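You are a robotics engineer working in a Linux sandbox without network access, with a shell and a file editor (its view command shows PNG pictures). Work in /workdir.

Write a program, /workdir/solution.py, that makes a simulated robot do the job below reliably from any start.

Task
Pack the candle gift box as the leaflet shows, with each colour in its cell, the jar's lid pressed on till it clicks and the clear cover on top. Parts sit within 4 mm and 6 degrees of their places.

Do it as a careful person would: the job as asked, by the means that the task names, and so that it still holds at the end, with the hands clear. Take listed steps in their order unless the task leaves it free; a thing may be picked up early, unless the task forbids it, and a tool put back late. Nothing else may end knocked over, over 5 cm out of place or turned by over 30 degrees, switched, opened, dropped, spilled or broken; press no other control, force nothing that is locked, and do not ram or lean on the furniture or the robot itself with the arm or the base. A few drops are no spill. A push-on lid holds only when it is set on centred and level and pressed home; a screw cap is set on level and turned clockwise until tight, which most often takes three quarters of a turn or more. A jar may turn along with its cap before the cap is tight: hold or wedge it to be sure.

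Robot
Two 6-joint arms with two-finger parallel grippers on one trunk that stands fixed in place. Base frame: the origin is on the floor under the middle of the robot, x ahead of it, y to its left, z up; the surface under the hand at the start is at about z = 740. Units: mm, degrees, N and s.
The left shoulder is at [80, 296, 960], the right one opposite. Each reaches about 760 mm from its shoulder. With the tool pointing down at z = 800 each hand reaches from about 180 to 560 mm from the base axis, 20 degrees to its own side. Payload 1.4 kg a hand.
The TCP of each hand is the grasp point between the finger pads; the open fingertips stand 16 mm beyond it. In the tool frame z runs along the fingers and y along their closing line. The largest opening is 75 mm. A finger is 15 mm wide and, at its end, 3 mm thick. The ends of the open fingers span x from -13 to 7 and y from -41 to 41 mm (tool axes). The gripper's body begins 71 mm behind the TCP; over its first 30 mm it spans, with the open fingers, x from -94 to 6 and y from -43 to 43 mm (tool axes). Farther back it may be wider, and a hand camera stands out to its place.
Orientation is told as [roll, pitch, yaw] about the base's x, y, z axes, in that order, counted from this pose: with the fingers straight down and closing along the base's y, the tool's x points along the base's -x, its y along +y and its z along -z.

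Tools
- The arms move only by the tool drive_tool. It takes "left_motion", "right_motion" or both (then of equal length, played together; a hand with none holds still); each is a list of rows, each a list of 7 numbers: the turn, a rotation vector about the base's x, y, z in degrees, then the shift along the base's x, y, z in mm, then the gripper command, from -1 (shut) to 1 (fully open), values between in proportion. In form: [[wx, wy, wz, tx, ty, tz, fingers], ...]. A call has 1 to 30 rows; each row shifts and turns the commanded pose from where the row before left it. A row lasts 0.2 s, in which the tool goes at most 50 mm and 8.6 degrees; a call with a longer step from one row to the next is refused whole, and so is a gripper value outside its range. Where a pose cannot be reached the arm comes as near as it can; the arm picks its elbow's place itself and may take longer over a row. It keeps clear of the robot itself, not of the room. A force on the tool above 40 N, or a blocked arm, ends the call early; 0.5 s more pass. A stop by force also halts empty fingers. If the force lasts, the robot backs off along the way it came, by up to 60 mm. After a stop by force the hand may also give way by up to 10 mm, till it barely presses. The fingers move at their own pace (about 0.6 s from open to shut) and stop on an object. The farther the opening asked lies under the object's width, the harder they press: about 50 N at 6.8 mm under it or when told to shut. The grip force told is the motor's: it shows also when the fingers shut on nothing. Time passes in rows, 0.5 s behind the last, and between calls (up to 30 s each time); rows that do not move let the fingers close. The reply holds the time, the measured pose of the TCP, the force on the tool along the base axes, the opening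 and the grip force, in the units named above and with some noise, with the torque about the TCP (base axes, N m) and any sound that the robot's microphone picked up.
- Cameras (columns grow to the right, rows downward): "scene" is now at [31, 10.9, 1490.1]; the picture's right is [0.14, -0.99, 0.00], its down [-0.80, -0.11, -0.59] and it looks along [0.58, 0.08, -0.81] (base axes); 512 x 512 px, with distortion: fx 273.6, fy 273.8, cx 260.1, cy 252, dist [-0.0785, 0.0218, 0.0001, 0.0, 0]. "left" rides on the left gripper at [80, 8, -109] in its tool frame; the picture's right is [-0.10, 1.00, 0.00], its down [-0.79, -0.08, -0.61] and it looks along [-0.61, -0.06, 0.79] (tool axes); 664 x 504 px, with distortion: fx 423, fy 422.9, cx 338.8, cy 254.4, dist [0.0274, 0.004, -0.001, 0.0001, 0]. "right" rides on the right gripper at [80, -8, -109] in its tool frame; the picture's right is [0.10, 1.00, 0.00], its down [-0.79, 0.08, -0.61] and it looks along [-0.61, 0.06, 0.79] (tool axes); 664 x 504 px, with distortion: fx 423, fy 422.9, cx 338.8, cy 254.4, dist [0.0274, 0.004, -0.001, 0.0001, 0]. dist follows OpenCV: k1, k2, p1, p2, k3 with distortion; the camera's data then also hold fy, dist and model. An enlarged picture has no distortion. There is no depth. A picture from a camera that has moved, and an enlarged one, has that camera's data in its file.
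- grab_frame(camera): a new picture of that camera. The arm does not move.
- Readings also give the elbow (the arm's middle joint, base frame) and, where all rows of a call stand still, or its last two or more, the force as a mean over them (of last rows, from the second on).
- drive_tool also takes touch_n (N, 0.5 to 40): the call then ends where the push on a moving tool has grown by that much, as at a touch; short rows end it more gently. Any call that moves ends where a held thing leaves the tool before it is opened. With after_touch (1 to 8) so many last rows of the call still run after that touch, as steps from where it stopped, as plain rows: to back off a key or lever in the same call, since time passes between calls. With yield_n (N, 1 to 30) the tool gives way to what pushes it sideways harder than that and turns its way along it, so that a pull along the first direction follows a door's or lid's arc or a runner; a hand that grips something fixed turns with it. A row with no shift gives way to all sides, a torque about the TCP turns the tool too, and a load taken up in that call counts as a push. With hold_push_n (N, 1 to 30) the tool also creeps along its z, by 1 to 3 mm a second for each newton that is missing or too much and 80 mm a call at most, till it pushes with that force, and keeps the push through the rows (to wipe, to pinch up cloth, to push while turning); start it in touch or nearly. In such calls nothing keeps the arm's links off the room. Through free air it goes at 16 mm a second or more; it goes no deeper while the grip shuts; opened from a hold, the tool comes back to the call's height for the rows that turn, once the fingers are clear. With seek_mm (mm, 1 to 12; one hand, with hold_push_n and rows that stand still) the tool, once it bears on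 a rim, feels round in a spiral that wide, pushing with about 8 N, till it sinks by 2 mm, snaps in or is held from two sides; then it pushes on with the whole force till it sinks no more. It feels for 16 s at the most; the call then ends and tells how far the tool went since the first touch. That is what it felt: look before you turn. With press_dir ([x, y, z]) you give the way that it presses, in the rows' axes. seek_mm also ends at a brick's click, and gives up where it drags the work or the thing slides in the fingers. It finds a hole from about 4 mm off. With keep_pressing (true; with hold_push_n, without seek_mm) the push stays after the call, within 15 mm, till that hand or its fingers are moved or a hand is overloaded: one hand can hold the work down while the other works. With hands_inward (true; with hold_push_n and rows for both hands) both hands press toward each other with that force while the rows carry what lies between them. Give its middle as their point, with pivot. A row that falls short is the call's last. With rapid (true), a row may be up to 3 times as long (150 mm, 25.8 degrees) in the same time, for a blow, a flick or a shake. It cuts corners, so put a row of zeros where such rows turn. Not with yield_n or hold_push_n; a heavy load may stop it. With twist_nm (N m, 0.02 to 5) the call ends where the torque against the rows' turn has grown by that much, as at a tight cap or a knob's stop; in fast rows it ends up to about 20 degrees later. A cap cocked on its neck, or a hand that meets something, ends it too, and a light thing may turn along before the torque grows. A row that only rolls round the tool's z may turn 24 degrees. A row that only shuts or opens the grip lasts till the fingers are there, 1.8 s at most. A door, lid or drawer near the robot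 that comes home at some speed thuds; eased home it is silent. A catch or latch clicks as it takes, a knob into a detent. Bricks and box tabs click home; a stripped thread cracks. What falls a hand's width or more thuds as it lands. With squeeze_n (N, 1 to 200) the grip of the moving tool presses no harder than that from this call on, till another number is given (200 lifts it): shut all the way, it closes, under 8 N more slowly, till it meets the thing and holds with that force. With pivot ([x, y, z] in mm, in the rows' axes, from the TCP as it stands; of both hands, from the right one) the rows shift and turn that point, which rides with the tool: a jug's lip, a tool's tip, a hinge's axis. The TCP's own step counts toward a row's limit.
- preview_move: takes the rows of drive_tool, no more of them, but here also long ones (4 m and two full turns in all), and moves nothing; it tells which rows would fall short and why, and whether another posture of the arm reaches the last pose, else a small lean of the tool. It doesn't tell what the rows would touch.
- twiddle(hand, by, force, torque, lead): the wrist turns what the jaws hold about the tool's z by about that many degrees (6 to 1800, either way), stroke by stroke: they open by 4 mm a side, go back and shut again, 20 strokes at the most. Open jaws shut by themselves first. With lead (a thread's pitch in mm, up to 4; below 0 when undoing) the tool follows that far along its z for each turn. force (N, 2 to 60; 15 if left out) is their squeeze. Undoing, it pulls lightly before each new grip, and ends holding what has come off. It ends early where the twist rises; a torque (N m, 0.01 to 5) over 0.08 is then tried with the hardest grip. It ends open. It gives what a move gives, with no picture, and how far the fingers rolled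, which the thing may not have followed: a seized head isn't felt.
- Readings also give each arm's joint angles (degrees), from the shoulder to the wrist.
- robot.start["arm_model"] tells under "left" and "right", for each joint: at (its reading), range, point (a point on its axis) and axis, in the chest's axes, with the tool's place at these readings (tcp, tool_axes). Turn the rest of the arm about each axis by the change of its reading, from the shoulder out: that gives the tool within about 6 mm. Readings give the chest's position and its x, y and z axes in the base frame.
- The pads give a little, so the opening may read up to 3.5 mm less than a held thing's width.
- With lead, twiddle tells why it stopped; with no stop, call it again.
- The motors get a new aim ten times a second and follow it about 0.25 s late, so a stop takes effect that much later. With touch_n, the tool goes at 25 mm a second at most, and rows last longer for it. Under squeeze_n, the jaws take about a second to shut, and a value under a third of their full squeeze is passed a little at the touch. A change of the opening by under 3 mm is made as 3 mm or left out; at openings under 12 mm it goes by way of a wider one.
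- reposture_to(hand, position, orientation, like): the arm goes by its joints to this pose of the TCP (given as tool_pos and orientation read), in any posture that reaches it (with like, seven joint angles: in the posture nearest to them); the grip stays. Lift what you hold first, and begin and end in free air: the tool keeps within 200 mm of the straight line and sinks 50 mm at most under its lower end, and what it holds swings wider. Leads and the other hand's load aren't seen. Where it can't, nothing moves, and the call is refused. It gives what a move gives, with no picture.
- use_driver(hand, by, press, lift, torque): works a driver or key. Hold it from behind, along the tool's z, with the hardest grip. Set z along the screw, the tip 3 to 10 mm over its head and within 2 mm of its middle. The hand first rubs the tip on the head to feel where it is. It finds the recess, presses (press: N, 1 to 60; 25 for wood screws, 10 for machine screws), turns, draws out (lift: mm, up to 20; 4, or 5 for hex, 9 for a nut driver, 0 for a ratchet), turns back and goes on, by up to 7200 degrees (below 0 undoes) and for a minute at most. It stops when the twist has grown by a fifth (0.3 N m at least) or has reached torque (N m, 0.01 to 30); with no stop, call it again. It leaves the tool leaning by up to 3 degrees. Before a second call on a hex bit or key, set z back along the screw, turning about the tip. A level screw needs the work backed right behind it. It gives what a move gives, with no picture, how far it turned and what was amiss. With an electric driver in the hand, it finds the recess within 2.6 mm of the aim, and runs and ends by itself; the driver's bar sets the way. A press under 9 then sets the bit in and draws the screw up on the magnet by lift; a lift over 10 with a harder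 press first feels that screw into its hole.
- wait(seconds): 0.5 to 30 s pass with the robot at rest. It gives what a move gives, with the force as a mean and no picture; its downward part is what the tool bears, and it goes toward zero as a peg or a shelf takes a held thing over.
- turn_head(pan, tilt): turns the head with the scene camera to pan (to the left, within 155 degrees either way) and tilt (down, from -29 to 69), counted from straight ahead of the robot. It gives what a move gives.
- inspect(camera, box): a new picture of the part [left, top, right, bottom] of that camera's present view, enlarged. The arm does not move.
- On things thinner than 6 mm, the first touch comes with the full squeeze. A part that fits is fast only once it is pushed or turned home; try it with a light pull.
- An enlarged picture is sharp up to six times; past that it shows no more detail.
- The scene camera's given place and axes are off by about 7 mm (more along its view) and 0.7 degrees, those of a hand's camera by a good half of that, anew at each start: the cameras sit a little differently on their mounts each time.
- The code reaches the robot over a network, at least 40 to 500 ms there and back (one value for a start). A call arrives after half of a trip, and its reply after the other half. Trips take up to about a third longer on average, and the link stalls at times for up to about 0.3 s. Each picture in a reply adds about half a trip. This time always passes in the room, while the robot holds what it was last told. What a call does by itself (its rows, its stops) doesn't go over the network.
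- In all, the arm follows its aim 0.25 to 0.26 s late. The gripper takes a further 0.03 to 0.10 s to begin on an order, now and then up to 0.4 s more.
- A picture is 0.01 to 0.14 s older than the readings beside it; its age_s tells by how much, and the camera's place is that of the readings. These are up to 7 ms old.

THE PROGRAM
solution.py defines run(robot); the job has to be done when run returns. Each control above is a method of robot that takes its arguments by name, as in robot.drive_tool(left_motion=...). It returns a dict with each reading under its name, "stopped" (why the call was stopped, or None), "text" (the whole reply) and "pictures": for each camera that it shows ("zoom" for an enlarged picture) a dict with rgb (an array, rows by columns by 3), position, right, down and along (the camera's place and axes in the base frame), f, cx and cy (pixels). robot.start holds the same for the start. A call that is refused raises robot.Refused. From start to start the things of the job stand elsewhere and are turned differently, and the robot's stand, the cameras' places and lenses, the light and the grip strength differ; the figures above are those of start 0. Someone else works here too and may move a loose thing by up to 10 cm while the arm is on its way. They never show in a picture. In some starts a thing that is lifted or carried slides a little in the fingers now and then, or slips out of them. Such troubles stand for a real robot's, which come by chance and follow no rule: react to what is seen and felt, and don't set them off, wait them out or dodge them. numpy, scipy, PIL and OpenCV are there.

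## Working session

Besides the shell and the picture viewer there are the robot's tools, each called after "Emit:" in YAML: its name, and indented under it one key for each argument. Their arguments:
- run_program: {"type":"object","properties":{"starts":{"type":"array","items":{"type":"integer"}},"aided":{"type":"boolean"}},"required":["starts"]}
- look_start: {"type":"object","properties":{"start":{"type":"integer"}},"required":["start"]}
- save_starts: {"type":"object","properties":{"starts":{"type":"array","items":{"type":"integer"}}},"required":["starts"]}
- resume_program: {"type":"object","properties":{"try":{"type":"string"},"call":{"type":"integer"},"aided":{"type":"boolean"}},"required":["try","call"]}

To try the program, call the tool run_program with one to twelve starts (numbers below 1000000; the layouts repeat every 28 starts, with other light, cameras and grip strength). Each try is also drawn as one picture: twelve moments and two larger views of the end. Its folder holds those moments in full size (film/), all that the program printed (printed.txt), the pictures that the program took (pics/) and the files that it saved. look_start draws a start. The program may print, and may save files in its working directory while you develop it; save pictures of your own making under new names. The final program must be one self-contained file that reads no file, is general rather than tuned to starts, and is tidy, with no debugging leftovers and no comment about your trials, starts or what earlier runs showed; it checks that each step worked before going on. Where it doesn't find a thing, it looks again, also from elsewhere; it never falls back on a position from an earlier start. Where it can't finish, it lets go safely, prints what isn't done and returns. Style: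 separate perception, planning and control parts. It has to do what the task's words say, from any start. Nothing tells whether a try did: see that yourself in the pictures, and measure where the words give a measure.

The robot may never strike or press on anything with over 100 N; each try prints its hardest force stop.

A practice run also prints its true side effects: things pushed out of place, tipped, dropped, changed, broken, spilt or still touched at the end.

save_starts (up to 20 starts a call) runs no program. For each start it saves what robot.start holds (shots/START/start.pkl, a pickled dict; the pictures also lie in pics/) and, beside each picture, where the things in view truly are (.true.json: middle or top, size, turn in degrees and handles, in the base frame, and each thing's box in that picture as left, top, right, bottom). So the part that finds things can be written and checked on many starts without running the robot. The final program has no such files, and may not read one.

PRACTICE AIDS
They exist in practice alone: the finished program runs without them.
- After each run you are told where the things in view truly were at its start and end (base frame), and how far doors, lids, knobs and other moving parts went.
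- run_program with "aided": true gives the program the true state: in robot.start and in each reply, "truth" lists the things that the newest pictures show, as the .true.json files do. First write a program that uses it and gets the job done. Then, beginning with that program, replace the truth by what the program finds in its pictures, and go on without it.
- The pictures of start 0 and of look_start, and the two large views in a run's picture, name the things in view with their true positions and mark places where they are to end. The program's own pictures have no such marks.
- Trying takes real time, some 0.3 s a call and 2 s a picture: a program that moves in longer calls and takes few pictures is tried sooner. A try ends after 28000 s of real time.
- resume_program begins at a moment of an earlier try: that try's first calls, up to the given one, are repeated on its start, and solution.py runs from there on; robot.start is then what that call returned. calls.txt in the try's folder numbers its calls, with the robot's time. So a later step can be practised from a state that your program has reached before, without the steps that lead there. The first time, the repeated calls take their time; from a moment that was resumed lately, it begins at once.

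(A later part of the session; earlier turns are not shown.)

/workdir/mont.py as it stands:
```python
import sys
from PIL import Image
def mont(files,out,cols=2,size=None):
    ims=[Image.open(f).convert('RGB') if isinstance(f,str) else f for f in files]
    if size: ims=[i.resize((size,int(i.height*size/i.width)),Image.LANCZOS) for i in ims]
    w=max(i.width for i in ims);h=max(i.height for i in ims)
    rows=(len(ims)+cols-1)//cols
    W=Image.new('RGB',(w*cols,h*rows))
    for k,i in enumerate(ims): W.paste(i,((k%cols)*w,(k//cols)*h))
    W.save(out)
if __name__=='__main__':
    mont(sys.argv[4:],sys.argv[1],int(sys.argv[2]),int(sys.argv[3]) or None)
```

```bash
cd /workdir; cat src/vis.py; cat dev.py; cat /tmp/l1.py
```

```text
from kin import *
def log(*a): pass  # DEV

# ---------------------------------------------------------------- perception: pictures and edge fitting

# How an edge shows: the weights of red, green and blue, and for a line half its width in mm.
RED, LIGHT, PINK, CARD, ORANGE, GREEN, BLUE, YELLOW, PALE, COOL, ANY, WIRE, TRIM = range(13)
LOOKS = np.array([[1, 0, 0, 0], [0.33, 0.33, 0.33, 0], [1.5, -1.5, 0, 0], [0, 1.5, -1.5, 0], [1, 0, -1, 0],
                  [-0.7, 1.2, -0.6, 0], [-1.2, 0, 1.2, 0], [0.3, 0.8, -0.9, 0], [0, 1, 0, 0], [0, 0, 1, 0],
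                  [0.45, 0.45, 0.45, 0], [0.4, 0.4, 0.4, 1.3], [0, 0.6, 0, 2.6]], np.float32)


class View:
    """One picture with its lens. Camera axes: x right, y down, z along the view."""

    def __init__(self, pic):
        self.rgb = np.ascontiguousarray(pic["rgb"])
        self.height, self.width = self.rgb.shape[:2]
        self.focal = np.array([pic["f"], pic.get("fy", pic["f"])], float)
        self.centre = np.array([pic["cx"], pic["cy"]], float)
        self.dist = np.array(pic.get("dist", np.zeros(5)), float)
        u, _, vt = np.linalg.svd(np.array([pic["right"], pic["down"], pic["along"]], float).T)
        self.told = pose(u @ vt, pic["position"])
        self.camera = self.told
        self.name = ""  # DEV
        self.blocked = np.zeros((self.height, self.width), bool)
        self.soft = cv2.GaussianBlur(self.rgb.astype(np.float32) / 255, (0, 0), 0.7)

    def project(self, points):
        xy = points[..., :2] / np.maximum(points[..., 2:], 1.0)
        r2 = np.minimum((xy ** 2).sum(-1, keepdims=True), 2.5)
        k1, k2, p1, p2, _ = self.dist
        cross = 2 * xy[..., :1] * xy[..., 1:]
        bent = xy * (1 + k1 * r2 + k2 * r2 ** 2) + cross * [p1, p2] + (r2 + 2 * xy ** 2) * [p2, p1]
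        return bent * self.focal + self.centre

    def rays(self, pixels):
        pixels = np.asarray(pixels, float)
        points = np.concatenate([(pixels - self.centre) / self.focal, np.ones(pixels.shape[:-1] + (1,))], -1)
        for _ in range(6):
            points[..., :2] += (pixels - self.project(points)) / self.focal
        return points

    def pixels_of(self, points):
        return self.project(apply(inv(self.camera), points))

    def on_level(self, pixels, z):
        """The points at the height z that these pixels show."""
        rays = self.rays(pixels) @ self.camera[:3, :3].T
        return self.camera[:3, 3] + rays * (z - self.camera[2, 3]) / np.minimum(rays[..., 2:], -1e-3)

    def scale_at(self, z):
        """Pixels per millimetre at the height z, in the middle of the picture."""
        return self.focal[0] / norm(self.on_level(np.array([self.width, self.height]) / 2, z) - self.camera[:3, 3])

    def inside(self, pixels, margin=3):
        return ((pixels >= margin) & (pixels <= [self.width - 1 - margin, self.height - 1 - margin])).all(-1)

    def free(self, pixels, margin=3):
        ok = self.inside(pixels, margin)
        at = np.rint(pixels[ok]).astype(int)
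        ok[ok] = ~self.blocked[at[:, 1], at[:, 0]]
        return ok


def take_picture(robot, camera, box=None):
    if box is None:
        return View(robot.grab_frame(camera=camera)["pictures"][camera])
    return View(robot.inspect(camera=camera, box=[int(v) for v in box])["pictures"]["zoom"])


def sample(image, pixels):
    shape = pixels.shape[:-1]
    if not pixels.size:
        return np.zeros(shape + image.shape[2:], np.float32)
    flat = pixels.reshape(shape[0], -1, 2).astype(np.float32)
    return cv2.remap(image, flat, None, cv2.INTER_LINEAR, borderMode=cv2.BORDER_REPLICATE).reshape(shape + image.shape[2:])


def saturation(colours):
    return np.ptp(colours, axis=-1) / (colours.max(-1) + 0.03)


class Edges:
    """Points on a model's edges: place, direction, the side on which a channel is higher, that channel."""

    def __init__(self, rows=None):
        self.rows = np.zeros((0, 10)) if rows is None else rows

    def add(self, points, along, high, kind):
        points = np.reshape(points, (-1, 3))
        parts = [np.broadcast_to(np.asarray(v, float), points.shape) for v in (points, along, high)]
        self.rows = np.vstack([self.rows, np.hstack(parts + [np.full((len(points), 1), kind)])])
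        return self

    def line(self, a, b, high, kind, step=4.0):
        a, b = np.asarray(a, float), np.asarray(b, float)
        n = max(1, int(norm(b - a) / step))
        return self.add(a + np.outer((np.arange(n) + 0.5) / n, b - a), unit(b - a), high, kind)

    def ring(self, radius, z, high, kind, keep=None, step=2.5):
        """A level circle; high counts outward and upward, and keep(outward directions) picks its points."""
        angles = np.linspace(0, 2 * math.pi, max(12, int(2 * math.pi * radius / step)), endpoint=False)
        out = np.stack([np.cos(angles), np.sin(angles), 0 * angles], 1)
        out = out if keep is None else out[keep(out)]
        return self.add(out * radius + UP * z, out[:, [1, 0, 2]] * [-1, 1, 0], out * high[0] + UP * high[1], kind)

    def outline(self, eye, profile, kind, sense=1, step=2.5):
        """The outline of a convex round body (radius, z from the foot up); sense 1: the channel is higher inside."""
        profile = np.asarray(profile, float)
        faces = [(0.0, -1.0)] + [unit([b[1] - a[1], a[0] - b[0]]) for a, b in zip(profile, profile[1:])] + [(0.0, 1.0)]
        for (radius, z), below, above in zip(profile, faces, faces[1:]):
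            def facing(out, face):
                return (out @ eye - radius) * face[0] + (eye[2] - z) * face[1]
            self.ring(radius, z, -sense * unit(np.add(below, above)), kind,
                      lambda out: facing(out, below) * facing(out, above) < 0, step)
        for a, b, face in zip(profile, profile[1:], faces[1:]):
            cosine = (a[0] - face[1] * (eye[2] - a[1]) / face[0]) / max(norm(eye[:2]), 1e-6)
            for side in (1, -1) if abs(cosine) < 1 else ():
                out = axis_rot(2, math.degrees(math.atan2(eye[1], eye[0]) + side * math.acos(cosine)))[:, 0]
                self.line(out * a[0] + UP * a[1], out * b[0] + UP * b[1], -sense * (out * face[0] + UP * face[1]), kind, step)
        return self

    def ball(self, eye, centre, radius, kind, count=20):
        toward = unit(eye - centre)
        first = unit(np.cross(toward, [0.3, 0.5, 0.8]))
        angles = np.linspace(0, 2 * math.pi, count, endpoint=False)[:, None]
        out = np.cos(angles) * first + np.sin(angles) * np.cross(toward, first)
        return self.add(centre + radius * out, np.cross(toward, out), -out, kind)

    def without_hidden(self, eye, blocks, into=np.eye(4)):
        """Drops the points behind any block (low corner, high corner); `into` leads to the blocks' frame."""
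        if not len(blocks) or not len(self.rows):
            return self
        blocks, eye = np.asarray(blocks, float), apply(into, eye)
        ray = apply(into, self.rows[:, :3])[:, None] - eye
        ray = np.where(np.abs(ray) < 1e-9, 1e-9, ray)
        a, b = (blocks[:, 0] + 0.02 - eye) / ray, (blocks[:, 1] - 0.02 - eye) / ray
        enter, leave = np.minimum(a, b).max(-1), np.maximum(a, b).min(-1)
        return Edges(self.rows[~((enter < leave) & (enter < 1) & (leave > 0)).any(1)])


class Sight:
    """A model in one picture: model(eye) gives its visible edges, place(x) its pose in the camera's axes."""

    def __init__(self, view, model, place, sigma=1.0):
        self.view, self.model, self.place, self.sigma = view, model, place, sigma

    def lay_out(self, x):
        t = self.place(x)
        rows = self.model(inv(t)[:3, 3]).rows
        points = apply(t, rows[:, :3])
        pixels = self.view.project(points)
        along = self.view.project(points + 0.2 * rows[:, 3:6] @ t[:3, :3].T) - pixels
        high = self.view.project(points + 0.2 * rows[:, 6:9] @ t[:3, :3].T) - pixels
        along /= np.maximum(np.linalg.norm(along, axis=1, keepdims=True), 1e-9)
        across = along[:, ::-1] * [1, -1]
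        across *= np.where((across * high).sum(1) < 0, -1.0, 1.0)[:, None]
        keep = (points[:, 2] > 20) & self.view.free(pixels)
        self.scale = self.view.focal[0] / points[keep, 2]
        self.seen = keep.mean() if len(keep) else 0.0
        return rows[keep], pixels[keep], along[keep], across[keep]

    def response(self, kinds, pixels, along, across, offsets):
        """How much the picture looks like each edge at these offsets across it."""
        grid = (pixels[:, None, None] + offsets[:, None, None] * across[:, None, None]
                + np.arange(-2, 3)[:, None] * along[:, None, None])
        profile = sample(self.view.soft, grid).mean(2)
        looks = LOOKS[kinds]
        step = (profile[:, 2:] - profile[:, :-2]) * looks[:, None, :3]
        result = np.where((kinds == ANY)[:, None], np.linalg.norm(step, axis=2), step.sum(2))
        for kind in (WIRE, TRIM):
            line = kinds == kind
            if line.any():
                aside = (np.maximum(LOOKS[kind, 3] * self.scale, 1.8)[:, None] * across)[line, None, None]
                one, two = ((sample(self.view.soft, grid[line] + s * aside).mean(2) - profile[line]) * LOOKS[kind, :3]
                            for s in (1, -1))
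                depth = np.minimum(one, two).max(2)
                if kind == WIRE:
                    depth = np.sqrt(np.maximum((one * two).sum(2), 0)) * np.exp(-(saturation(profile[line]) / 0.4) ** 2)
                result[line] = depth[:, 1:-1]
        return result

    def match(self, x, reach, floor=0.012):
        """Looks across each edge for the nearest clear step of the right sense."""
        rows, pixels, along, across = self.lay_out(x)
        self.tried = len(rows)
        offsets = np.arange(-reach - 1.5, reach + 1.6, 0.5)
        slope = self.response(rows[:, 9].astype(int), pixels, along, across, offsets)
        left, mid, right = slope[:, :-2], slope[:, 1:-1], slope[:, 2:]
        peak = (mid >= left) & (mid > right) & (mid > floor)
        merit = peak * np.sqrt(np.maximum(mid, 0)) * np.exp(-0.7 * (offsets[2:-2] / reach) ** 2)
        i, j = np.arange(len(rows)), merit.argmax(1) if len(rows) else np.zeros(0, int)
        shift = offsets[2:-2][j] + 0.25 * (left - right)[i, j] / np.minimum((left - 2 * mid + right)[i, j], -1e-9)
        found = pixels + np.clip(shift, -reach - 1, reach + 1)[:, None] * across
        good = (merit[i, j] > 0) & self.view.free(found)
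        self.points, self.found, self.across = rows[good, :3], found[good], across[good]
        self.weight = np.minimum(mid[i, j][good] / (3 * floor), 1.0)

    def residual(self, x):
        return ((self.view.project(apply(self.place(x), self.points)) - self.found) * self.across).sum(1)


class Fit:
    """The unknowns, what the pictures tell of them, and how many edge points (and what share) agree."""

    def __init__(self, x, info, prior, score, tried):
        self.x, self.info, self.score = x, info, score
        self.cov = np.linalg.inv(info + prior)
        self.surprise = float(x @ prior @ x)
        self.share = score / max(tried, 1)


def fit_edges(sights, start, spread, reaches=(8, 4, 2.5, 2)):
    """Moves the unknowns x till the models' edges lie on the pictures'; spread is the prior's."""
    x = np.array(start, float)
    spread = np.asarray(spread, float)
    prior = np.diag(spread ** -2.0) if spread.ndim == 1 else np.linalg.inv(spread)

    def residual(at):
        return np.concatenate([s.residual(at) for s in sights])

    for reach in reaches:
        for s in sights:
            s.match(x, reach)
        strength = np.concatenate([s.weight for s in sights])
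        base = np.concatenate([s.weight / s.sigma ** 2 for s in sights])
        r = residual(x)
        slope = np.stack([(residual(x + 0.01 * e) - r) / 0.01 for e in np.eye(len(x))], 1)
        for scale in (0.6, 0.35, 0.25, 0.25):
            w = base / (1 + (r / (scale * reach)) ** 2) ** 2
            info = slope.T @ (slope * w[:, None])
            step = -np.linalg.solve(info + prior, slope.T @ (w * r) + prior @ x)
            x, r = x + step, r + slope @ step
    return Fit(x, info, prior, float((strength * np.exp(-0.5 * (r / 0.6) ** 2)).sum()), sum(s.tried for s in sights))


def best_shifts(sight, x, reach, count=4, turns=(0.0,)):
    """Turns of the camera (rotation vectors) that bring the model's outline onto the picture's."""
    view = sight.view
    rows, pixels, _, across = sight.lay_out(x)
    rows, pixels, across = (v[rows[:, 9] < ANY] for v in (rows, pixels, across))
    if len(rows) < 8:
        return []
    stride = max(1, int(reach / 20))
    steps = np.arange(-reach, reach + 1, stride)
    pad = int(reach + 60)
    slopes = {}
    for kind in np.unique(rows[:, 9]).astype(int):
        soft = cv2.GaussianBlur(view.soft @ LOOKS[kind, :3], (0, 0), 0.8 * stride)
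        g = np.dstack([cv2.Sobel(soft, cv2.CV_32F, 1, 0), cv2.Sobel(soft, cv2.CV_32F, 0, 1)]) / 8
        g /= np.linalg.norm(g, axis=2, keepdims=True) + 0.02 / stride
        g[view.blocked] = 0
        slopes[kind] = np.pad(g, ((pad, pad), (pad, pad), (0, 0)))
    middle = pixels.mean(0)
    found = []
    for turn in turns:
        spin = axis_rot(2, turn)[:2, :2]
        at = np.rint((pixels - middle) @ spin.T + middle).astype(int) + pad + steps[0]
        total = np.zeros((len(steps), len(steps)), np.float32)
        span = len(steps) * stride
        for (u, v), n, kind in list(zip(at, (across @ spin.T).astype(np.float32), rows[:, 9]))[::1 + len(rows) // 250]:
            patch = slopes[int(kind)][max(v, 0):v + span:stride, max(u, 0):u + span:stride]
            if patch.shape[:2] == total.shape:
                total += np.maximum(patch @ n, 0) ** 3
        for v, u in zip(*np.nonzero(total >= cv2.dilate(total, np.ones((5, 5))))):
            found.append((total[v, u], turn, steps[u], steps[v]))
    result = []
    for _, turn, du, dv in sorted(found, reverse=True)[:count]:
        before, after = (unit(r) for r in view.rays([middle, middle + [du, dv]]))
        result.append(log_rot(exp_rot(np.degrees(np.cross(before, after))) @ exp_rot(before * turn)))
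    return result
import sys,pickle,glob,os
sys.path.insert(0,'/workdir/src')
from vis import *
from PIL import Image
from mont import mont
np.set_printoptions(precision=2,suppress=True,linewidth=160)
def load(path):
    p=pickle.load(open(path+'.pkl','rb')); p['rgb']=np.array(Image.open(path+'.png').convert('RGB'))
    v=View(p); v.meta=p; return v
def darkmask(v):
    im=cv2.GaussianBlur(v.rgb,(0,0),1.5).astype(int)
    m=((im.max(2)<75)&(im.max(2)-im.min(2)<30)).astype(np.uint8)
    m=cv2.morphologyEx(m,cv2.MORPH_OPEN,np.ones((5,5),np.uint8))
    v.blocked=cv2.dilate(m,np.ones((9,9),np.uint8))>0
def draw(v,items,scale=1,crop=None):
    im=cv2.resize(v.rgb,None,fx=scale,fy=scale,interpolation=cv2.INTER_CUBIC)
    for px,col in items:
        for p in np.atleast_2d(px):
            if np.abs(p).max()<5000: cv2.circle(im,tuple(np.rint(((p+.5)*scale-.5)*8).astype(int)),8,col,-1,cv2.LINE_AA,3)
    if crop: im=im[crop[1]*scale:crop[3]*scale,crop[0]*scale:crop[2]*scale]
    return Image.fromarray(im)
def toolread(st,h): return pose(Rotation.from_euler('xyz',st[h+'_orientation'],degrees=True).as_matrix()@TOOL_DOWN,st[h+'_tool_pos'])
from track import *
def tracker_of(v,h):
    t=HandTracker(h); a=v.meta['arms'][h]; t.x=a['x'].copy(); t.cov=a['cov'].copy(); return t,a
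def handcam(v,learn=True):
    h=v.meta['cam']; t,a=tracker_of(v,h); t.block_hand(v,a['opening'])
    box=(v.meta.get('extra') or {}).get('box')
    if learn and box is not None: v.fit=t.learn_pose(v,a['q'],[(box_edges,box)])
    v.tracker=t; v.tool=t.tool(a['q']); return t.camera(a['q'])
def truth(v,key): return [t for t in v.meta['truth'] if key in t['name']]
def show(sight,x,scale=2,pad=25,found=True):
    rows,px,_,_=sight.lay_out(x)
    lo=np.maximum(px.min(0)-pad,0).astype(int); hi=(px.max(0)+pad).astype(int)
    return draw(sight.view,[(px,(0,255,255))]+([(sight.found,(255,0,0))] if found else []),scale,(*lo,*hi))
def tiles(ims,out,cols,size=400):
    res=[]
    for im in ims:
        s=size/max(im.size); res.append(im.resize((int(im.width*s),int(im.height*s)),Image.LANCZOS))
    mont(res,out,cols)
def scene_of(v):
    """a Scene as it was when the picture was taken"""
    import scene as S
    st=v.meta['scene']; sc=S.Scene(None)
    for k in ('box','board','leaflet','error','balance','scheme'): setattr(sc,k,st[k])
    sc.stock=st.get('stock',sc.stock)
    sc.parts=[Part(k,p.copy(),c) for k,c,p in st['parts']]
    if v.meta['cam']=='scene': v.camera=nudged(v.told,sc.error)
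    sc.views=[v]
    return sc
def pic(run,n):
    import glob
    return load(glob.glob('/workdir/runs/%s/v%03d_*.pkl'%(run,n))[0][:-4])
import sys; sys.path.insert(0,'/workdir')
from dev import *
from close import *
run=sys.argv[1]; ims=[]
for n in map(int,sys.argv[2:]):
    c,f=pic(run,n),pic(run,n+1); h=c.meta['cam']
    nxt=pic(run,n+2)
    t,a=tracker_of(nxt,h); a0=c.meta['arms'][h]; q=a0['q']
    sc=scene_of(f); held=a0['load'][2]; tool=t.tool(q)
    t.block_hand(c,a0['opening']); t.block_arm(f,q,a0['opening'])
    part=Part('lid',None)
    s1=Sight(c,part.edges,lambda x:inv(t.mount())@held,2.5); s1.match(None,3)
    s2=Sight(f,part.edges,lambda x:inv(f.camera)@tool@held); s2.match(None,3)
    ims+=[show(s1,None,4,20),show(s2,None,5,20)]
    L=tool@held
    print(n,'lid est middle',apply(L,UP*8),'tilt %.1f'%tilt_of(L),'box',sc.box[:3,3])
    for tr in f.meta['truth']:
        if any(k in tr['name'] for k in ('lid','jar','box')): print('   ',{k:v for k,v in tr.items() if k not in('box','boxes')})
tiles(ims,'/tmp/m.png',4,450)
```

```bash
cd /workdir; for s in 0 1 9 16 5; do echo == $s; grep -n -E "LEG|TROUBLE|STOP|load|gripped" runs/020_start$s/log.txt | awk '/tulip/{f=1} f' | cut -c1-170 | head -22; done
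```

```text
== 0
307:LEG 303 orange tulip left cost 13 [336.8  -30.18 776.02] -> [538.7   76.78 754.  ] [ 0.39 -0.18 -0.91]
314:   gripped 41.7 [ 0.14  0.23  0.03 -0.1  -0.13 -0.03]
318:   load v089 None score 46 share 0.38 surprise 0.4 [-0.1   0.84 -0.49  0.75  0.06 -2.77  0.    0.    0.    0.    0.    0.  ]
325:   load v090 None score 44 share 0.36 surprise 0.0 [ 0.02  0.01 -0.01  0.06 -0.04 -0.26  0.    0.    0.    0.    0.    0.  ]
336:LEG 419 green tulip right cost 15 [335.54 180.79 775.97] -> [538.91  18.8  754.  ] [ 0.08  0.51 -0.86]
343:   gripped 42.1 [ 0.07 -0.07  0.04 -0.06 -0.5  -0.33]
347:   load v096 None score 29 share 0.25 surprise 0.3 [-0.47 -1.21  0.27 -0.    0.12 -0.11  0.    0.    0.    0.    0.    0.  ]
348:TROUBLE the green tulip cannot be made out in the hand
354:   load v100 None score 29 share 0.24 surprise 0.2 [-0.26 -1.1  -0.04 -0.    0.05  0.05  0.    0.    0.    0.    0.    0.  ]
355:TROUBLE the green tulip cannot be made out in the hand
361:   load v104 None score 29 share 0.25 surprise 0.3 [-0.5  -1.19  0.08  0.01  0.1  -0.06  0.    0.    0.    0.    0.    0.  ]
362:TROUBLE the green tulip cannot be made out in the hand
367:   load v108 None score 28 share 0.24 surprise 0.3 [-0.48 -1.44  0.03  0.16  0.1  -0.01  0.    0.    0.    0.    0.    0.  ]
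368:TROUBLE the green tulip cannot be made out in the hand
373:   load v112 None score 27 share 0.23 surprise 0.3 [-0.57 -1.17  0.05  0.22  0.1  -0.16  0.    0.    0.    0.    0.    0.  ]
374:TROUBLE the green tulip cannot be made out in the hand
379:   load v116 None score 27 share 0.23 surprise 0.3 [-0.57 -1.22  0.24 -0.11  0.04  0.08  0.    0.    0.    0.    0.    0.  ]
380:TROUBLE the green tulip cannot be made out in the hand
385:   load v120 None score 26 share 0.22 surprise 0.2 [-0.46 -1.25  0.21  0.03  0.01 -0.11  0.    0.    0.    0.    0.    0.  ]
386:TROUBLE the green tulip cannot be made out in the hand
392:   load v124 None score 29 share 0.25 surprise 0.2 [-0.31 -1.04  0.26 -0.14  0.06 -0.03  0.    0.    0.    0.    0.    0.  ]
393:TROUBLE the green tulip cannot be made out in the hand
== 1
316:LEG 412 orange tulip right cost 13 [ 471.34 -243.16  775.98] -> [502.43  28.58 754.  ] [ 0.3   0.3  -0.91]
323:   gripped 41.8 [-0.09 -0.1  -0.19 -0.2  -1.07  0.09]
327:   load v095 None score 50 share 0.41 surprise 0.2 [ 0.4   0.75  0.05  0.16  0.07 -0.46  0.    0.    0.    0.    0.    0.  ]
332:   load v096 None score 49 share 0.40 surprise 0.0 [ 0.16 -0.26 -0.25  0.06 -0.01 -0.12  0.    0.    0.    0.    0.    0.  ]
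342:LEG 273 orange tulip left cost 13 [ 295.29 -224.94  776.  ] -> [502.54  28.61 754.  ] [ 0.15 -0.49 -0.86]
349:   gripped 41.8 [-0.3  -0.05  0.49 -0.77  0.21  0.54]
353:   load v102 None score 34 share 0.28 surprise 0.2 [ 0.11  1.05 -0.18 -0.07 -0.02 -0.36  0.    0.    0.    0.    0.    0.  ]
373:   load v103 None score 14 share 0.14 surprise 5.5 [ 0.22 13.07 -0.37  2.07 -0.06 -3.45  0.    0.    0.    0.    0.    0.  ]
374:TROUBLE the orange tulip cannot be made out in the hand
386:   load v107 None score 18 share 0.18 surprise 6.1 [ 0.36 13.1  -0.27  2.77 -0.15 -4.69  0.    0.    0.    0.    0.    0.  ]
387:TROUBLE the orange tulip cannot be made out in the hand
394:   load v111 None score 15 share 0.12 surprise 1.5 [-0.27  5.85 -0.05 -3.12  0.04 -1.64  0.    0.    0.    0.    0.    0.  ]
395:TROUBLE the orange tulip cannot be made out in the hand
401:   load v115 None score 13 share 0.13 surprise 3.6 [-0.08 11.1   0.14  1.62  0.01 -1.67  0.    0.    0.    0.    0.    0.  ]
402:TROUBLE the orange tulip cannot be made out in the hand
409:   load v119 None score 17 share 0.15 surprise 2.1 [-0.09  5.53  0.09  5.4  -0.01  1.77  0.    0.    0.    0.    0.    0.  ]
410:TROUBLE the orange tulip cannot be made out in the hand
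417:   load v123 None score 19 share 0.16 surprise 2.3 [-0.11  5.31  0.23  5.73  0.05  1.99  0.    0.    0.    0.    0.    0.  ]
418:TROUBLE the orange tulip cannot be made out in the hand
424:   load v127 None score 21 share 0.18 surprise 0.2 [ 0.46 -0.01 -0.25  0.9  -0.07 -1.72  0.    0.    0.    0.    0.    0.  ]
425:TROUBLE the orange tulip cannot be made out in the hand
431:   load v131 None score 17 share 0.14 surprise 0.1 [ 0.26  0.51 -0.23  0.02 -0.03 -0.04  0.    0.    0.    0.    0.    0.  ]
== 9
367:LEG 364 orange tulip left cost 12 [ 310.62 -187.25  775.98] -> [537.21 122.45 754.  ] [ 0.14 -0.4  -0.91]
374:   gripped 41.8 [ 0.13  0.02 -0.19 -0.62  1.05  0.26]
378:   load v100 None score 44 share 0.37 surprise 0.5 [ 0.37  0.62 -0.09  0.74 -0.02 -1.04  0.    0.    0.    0.    0.    0.  ]
384:   load v101 None score 42 share 0.35 surprise 0.0 [-0.01 -0.21 -0.1   0.07  0.09 -0.26  0.    0.    0.    0.    0.    0.  ]
396:LEG 460 orange tulip right cost 60 [ 499.27 -404.95  759.36] -> [ 499.1  -240.39  749.  ] [ 0.12  0.57 -0.81]
399:LEG 518 orange tulip right cost 64 [ 492.4  -410.36  757.33] -> [ 499.1  -240.39  749.  ] [ 0.11  0.58 -0.81]
407:   gripped 42.2 [-0.22 -0.31  0.28  0.46 -0.61 -0.31]
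410:   load v108 None score 33 share 0.33 surprise 0.1 [-0.05  0.37  0.51  0.16  0.   -0.17  0.    0.    0.    0.    0.    0.  ]
418:LEG 554 orange tulip right cost 22 [ 498.74 -237.36  775.98] -> [537.21 122.45 754.  ] [ 0.67  0.12 -0.73]
427:   gripped 41.8 [ 0.11  0.24 -0.22  0.09 -0.09  1.15]
431:   load v114 None score 30 share 0.28 surprise 0.1 [ 0.17 -0.06 -0.36 -0.26 -0.04 -0.04  0.    0.    0.    0.    0.    0.  ]
451:TROUBLE the box is not where it was
469:   load v119 None score 32 share 0.27 surprise 1.4 [ 0.72 -6.65 -0.18  0.84 -0.09 -0.34  0.    0.    0.    0.    0.    0.  ]
489:TROUBLE the box is not where it was
490:STOP stopped in row 4 (right hand): the force on the tool passed its limit at 40 N (the readings are from after the stop); the commanded pose is now the measured one 
491:TROUBLE the right hand was stopped: stopped in row 4 (right hand): the force on the tool passed its limit at 40 N (the readings are from after the stop); the commande
506:TROUBLE the box is not where it was
520:   load v128 None score 8 share 0.07 surprise 0.3 [-0.03 -1.37  0.07 -1.96 -0.   -1.28  0.    0.    0.    0.    0.    0.  ]
521:TROUBLE the orange tulip cannot be made out in the hand
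527:   load v132 None score 7 share 0.06 surprise 0.5 [ 0.15 -1.32 -0.1  -2.33 -0.04 -2.48  0.    0.    0.    0.    0.    0.  ]
528:TROUBLE the orange tulip cannot be made out in the hand
535:   load v136 None score 5 share 0.05 surprise 0.3 [-0.02 -1.38 -0.02 -1.75  0.   -1.51  0.    0.    0.    0.    0.    0.  ]
== 16
317:LEG 468 orange tulip right cost 10 [ 405.73 -465.68  775.97] -> [503.02 -38.86 754.  ] [ 0.28 -0.14 -0.95]
324:   gripped 41.9 [-0.14 -0.17  0.62 -0.34  0.38 -0.64]
328:   load v090 None score 60 share 0.49 surprise 0.1 [-0.04  0.49  0.5  -0.2  -0.02 -0.36  0.    0.    0.    0.    0.    0.  ]
335:   load v091 None score 53 share 0.43 surprise 0.1 [ 0.23 -0.16  0.42 -0.07 -0.05 -0.02  0.    0.    0.    0.    0.    0.  ]
345:LEG 519 orange tulip right cost 10 [ 474.24 -398.4   776.  ] -> [503.08 -38.87 754.  ] [ 0.31 -0.05 -0.95]
352:   gripped 41.8 [-0.32 -0.26  0.17 -0.4  -0.35 -0.16]
356:   load v097 None score 65 share 0.54 surprise 0.1 [ 0.24  0.69  0.06  0.01 -0.06 -0.38  0.    0.    0.    0.    0.    0.  ]
376:TROUBLE the box is not where it was
388:   load v102 None score 18 share 0.15 surprise 1.5 [ 0.64  4.86 -0.21  4.11 -0.15  0.88  0.    0.    0.    0.    0.    0.  ]
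389:TROUBLE the orange tulip cannot be made out in the hand
395:   load v106 None score 19 share 0.16 surprise 1.5 [ 0.8   4.44 -0.02  4.08 -0.2   0.79  0.    0.    0.    0.    0.    0.  ]
396:TROUBLE the orange tulip cannot be made out in the hand
402:   load v110 None score 19 share 0.16 surprise 1.5 [ 0.67  4.67 -0.12  4.11 -0.13  0.88  0.    0.    0.    0.    0.    0.  ]
403:TROUBLE the orange tulip cannot be made out in the hand
409:   load v114 None score 18 share 0.15 surprise 1.5 [ 0.48  4.88 -0.11  4.19 -0.09  0.83  0.    0.    0.    0.    0.    0.  ]
410:TROUBLE the orange tulip cannot be made out in the hand
416:   load v118 None score 18 share 0.15 surprise 1.4 [ 0.69  3.99 -0.16  4.03 -0.12  1.96  0.    0.    0.    0.    0.    0.  ]
417:TROUBLE the orange tulip cannot be made out in the hand
423:   load v122 None score 17 share 0.14 surprise 1.4 [ 0.55  4.43 -0.11  4.12 -0.13  1.36  0.    0.    0.    0.    0.    0.  ]
424:TROUBLE the orange tulip cannot be made out in the hand
430:   load v126 None score 17 share 0.14 surprise 2.0 [ 0.84  6.98 -0.26  3.06 -0.12 -0.31  0.    0.    0.    0.    0.    0.  ]
431:TROUBLE the orange tulip cannot be made out in the hand
== 5
342:LEG 316 orange tulip left cost 16 [ 226.61 -103.2   766.98] -> [495.37 129.99 754.  ] [ 0.02 -0.17 -0.98]
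346:STOP None ["left hand out of reach, approached as far as the arm can: row 3 (row 3: the arm would meet the robot's body; short by 6.0 mm and 0.0 degrees)"] [ 68.32  4
348:STOP None ["left hand out of reach, approached as far as the arm can: row 3 (row 3: the arm would meet the robot's body; short by 4.0 mm and 0.0 degrees)"] [ 68.56  4
353:   gripped 41.7 [-1.16 -0.44 -0.43  0.1   0.38 -1.01]
357:   load v094 None score 47 share 0.39 surprise 0.2 [-0.04  0.21 -0.29  0.33 -0.04 -0.62  0.    0.    0.    0.    0.    0.  ]
364:   load v095 None score 53 share 0.44 surprise 0.1 [-0.52  0.13  0.01  0.13  0.06 -0.16  0.    0.    0.    0.    0.    0.  ]
374:LEG 522 green tulip left cost 11 [371.6  -68.92 775.98] -> [494.83  71.99 754.  ] [ 0.26 -0.17 -0.95]
380:   gripped 41.9 [ 0.08  0.3   0.31  0.62 -0.79 -0.92]
384:   load v101 None score 41 share 0.33 surprise 0.1 [ 0.13 -0.11 -0.1   0.27  0.01 -0.58  0.    0.    0.    0.    0.    0.  ]
391:   load v102 None score 41 share 0.33 surprise 0.0 [-0.15  0.17  0.11  0.11 -0.   -0.18  0.    0.    0.    0.    0.    0.  ]
403:LEG 470 pink tulip right cost 12 [ 432.8  -242.77  776.  ] -> [494.29  13.99 754.  ] [ 0.34  0.25 -0.91]
410:   gripped 41.7 [ 0.02  0.1  -0.18 -0.5  -0.15  0.89]
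414:   load v108 None score 44 share 0.37 surprise 0.2 [-0.59  0.74  0.14  0.02 -0.08 -0.43  0.    0.    0.    0.    0.    0.  ]
419:   load v109 None score 43 share 0.36 surprise 0.1 [ 0.16 -0.12 -0.24 -0.08 -0.1   0.05  0.    0.    0.    0.    0.    0.  ]
429:LEG 613 blue tulip right cost 13 [ 508.63 -276.19  775.97] -> [433.4  130.57 754.  ] [ 0.51  0.1  -0.86]
436:   gripped 41.9 [-0.03 -0.07 -0.56 -0.48  0.08  0.36]
440:   load v115 None score 42 share 0.35 surprise 0.0 [ 0.21 -0.04 -0.24 -0.15  0.04 -0.    0.    0.    0.    0.    0.    0.  ]
447:   load v116 None score 39 share 0.32 surprise 0.0 [-0.08  0.07 -0.17  0.08  0.02 -0.08  0.    0.    0.    0.    0.    0.  ]
457:LEG 660 blue tulip right cost 11 [ 319.04 -194.43  775.99] -> [432.3   14.57 754.  ] [ 0.15  0.27 -0.95]
464:   gripped 41.7 [ 0.14 -0.25  0.08  0.56  1.19  0.77]
468:   load v122 None score 54 share 0.44 surprise 0.3 [-0.81  1.02  0.38 -0.21  0.06  0.17  0.    0.    0.    0.    0.    0.  ]
472:   load v123 None score 45 share 0.36 surprise 0.1 [ 0.25 -0.51  0.   -0.   -0.08 -0.32  0.    0.    0.    0.    0.    0.  ]
```

```bash
cd /workdir; cat src/devlog.py; ls runs/020_start0 | grep png | sed -n '1,400p' | tr '\n' ' ' | cut -c1-4000
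```

```text
from work import *
import pickle, copy
from PIL import Image
np.set_printoptions(precision=2,suppress=True,linewidth=200)
class DEV:
    n=0; tag=''; arms={}; scene=None; truth=None; alltruth={}; last={}
    def report():
        sc=DEV.scene; tr=DEV.alltruth.get('survey')
        log('SURVEY',len(sc.parts),'box',sc.box[:2,3],'%.2f'%yaw_of(sc.box))
        for p in sc.parts:
            loc=inv(sc.box)@p.pose; key=id(p)
            if key not in DEV.last or norm(DEV.last[key]-loc[:3,3])>1 or p.share<ENOUGH[p.kind]+.07:
                log('     ',p.name,loc[:3,3],'tilt %.1f yaw %.1f share %.2f'%(tilt_of(loc),yaw_of(loc),p.share))
            DEV.last[key]=loc[:3,3]
    def finish():
        pickle.dump(PLAYS,open('plays.pkl','wb'))
def dev_state():
    return {h:dict(q=a.q.copy(),x=a.tracker.x.copy(),cov=a.tracker.cov.copy(),opening=a.opening,aim=a.aim.copy(),clock=a.reply['clock'],
                   load=a.load and (a.load.part.kind,a.load.part.colour,a.load.held.copy())) for h,a in DEV.arms.items()}
def scene_state():
    s=DEV.scene
    return s and dict(box=s.box,board=s.board,leaflet=s.leaflet,error=s.error,balance=s.balance,scheme=s.scheme,stock=dict(s.stock),parts=[(p.kind,p.colour,p.pose.copy()) for p in s.parts])
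def take_picture(robot,camera,box=None):
    r=robot.grab_frame(camera=camera) if box is None else robot.inspect(camera=camera,box=[int(v) for v in box])
    p=dict(list(r['pictures'].values())[0]); v=View(p)
    name='v%03d_%s%s_%s'%(DEV.n,camera[0],'' if box is None else 'z',DEV.tag); DEV.n+=1
    Image.fromarray(p.pop('rgb')).save(name+'.png',compress_level=1)
    p.update(cam=camera,box=box,truth=r.get('truth'),arms=dev_state(),scene=scene_state())
    pickle.dump(p,open(name+'.pkl','wb')); v.name=name[:4]
    return v
LOG=open('log.txt','w',buffering=1)
def log(*a): print(*a,file=LOG)
PLAYS=[]
_play=Arm.play
def _logged_play(self,aims,**o):
    q0=self.q.copy(); a0=self.aim.copy()
    try: _play(self,aims,**o)
    finally:
        PLAYS.append(dict(hand=self.hand,q0=q0,aim0=a0,aims=np.atleast_2d(aims).copy(),q=self.q.copy(),lead=self.lag.x.copy(),F=self.force.copy(),clock=self.reply['clock'],tag=DEV.tag,w=self.opening,n=DEV.n))
        ex=[l for l in self.reply['text'].split('\n') if l.strip() and not l.startswith(('left','right','chest','clock','head','stops so'))]
        if ex: log('      TEXT',*ex)
Arm.play=_logged_play
film.png v000_s_.png v001_sz_.png v002_sz_.png v003_sz_.png v004_sz_.png v005_sz_.png v006_sz_survey.png v007_sz_survey.png v008_sz_survey.png v009_l_cal.png v010_l_cal.png v011_l_cal.png v012_r_cal.png v013_r_cal.png v014_r_cal.png v015_l_short_pick.png v016_l_short_pick.png v017_l_short_place.png v018_sz_short_place.png v019_l_short_place.png v020_sz_short_place.png v021_l_short_place.png v022_sz_short_place.png v023_l_short_place.png v024_sz_short_place.png v025_sz_survey.png v026_sz_survey.png v027_sz_survey.png v028_l_short_pick.png v029_l_short_pick.png v030_l_short_place.png v031_sz_short_place.png v032_l_short_place.png v033_sz_short_place.png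 v034_l_short_place.png v035_sz_short_place.png v036_l_short_place.png v037_sz_short_place.png v038_sz_survey.png v039_sz_survey.png v040_sz_survey.png v041_l_long_pick.png v042_l_long_pick.png v043_l_long_place.png v044_sz_long_place.png v045_l_long_place.png v046_sz_long_place.png v047_l_long_place.png v048_sz_long_place.png v049_l_long_place.png v050_sz_long_place.png v051_sz_survey.png v052_sz_survey.png v053_sz_survey.png v054_l_long_pick.png v055_l_long_pick.png v056_l_long_place.png v057_sz_long_place.png v058_l_long_place.png v059_sz_long_place.png v060_l_long_place.png v061_sz_long_place.png v062_l_long_place.png v063_sz_long_place.png v064_sz_survey.png v065_sz_survey.png v066_sz_survey.png v067_r_jar_pick.png v068_sz_survey.png v069_sz_survey.png v070_sz_survey.png v071_r_jar_pick.png v072_r_jar_pick.png v073_r_jar_place.png v074_r_jar_place.png v075_sz_survey.png v076_sz_survey.png v077_sz_survey.png v078_r_lid_pick.png v079_r_lid_pick.png v080_r_lid_place.png v081_r_lid_place.png v082_r_lid_place.png v083_r_lid_place.png v084_sz_survey.png v085_sz_survey.png v086_sz_survey.png v087_l_tulip_pick.png v088_l_tulip_pick.png v089_l_tulip_place.png v090_l_tulip_place.png v091_sz_survey.png v092_sz_survey.png v093_sz_survey.png v094_r_tulip_pick.png v095_r_tulip_pick.png v096_r_tulip_place.png v097_sz_survey.png v098_sz_survey.png v099_sz_survey.png v100_r_tulip_again.png v101_sz_survey.png v102_sz_survey.png v103_sz_survey.png v104_r_tulip_again.png v105_sz_survey.png v106_sz_survey.png v107_sz_survey.png v108_r_tulip_again.png v109_sz_survey.png v110_sz_survey.png v111_sz_survey.png v112_r_tulip_again.png v113_sz_survey.png v114_sz_survey.png v115_sz_survey.png v116_r_tulip_again.png v117_sz_survey.png v118_sz_survey.png v119_sz_survey.png v120_r_tulip_again.png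 v121_sz_survey.png v122_sz_survey.png v123_sz_survey.png v124_r_tulip_again.png v125_sz_survey.png v126_sz_survey.png v127_sz_survey.png v128_r_tulip_again.png v129_sz_survey.png v130_sz_survey.png v131_sz_survey.png v132_r_tulip_again.png v133_sz_survey.png v134_sz_survey.png v135_sz_survey.png v136_r_tulip_again.png 
```

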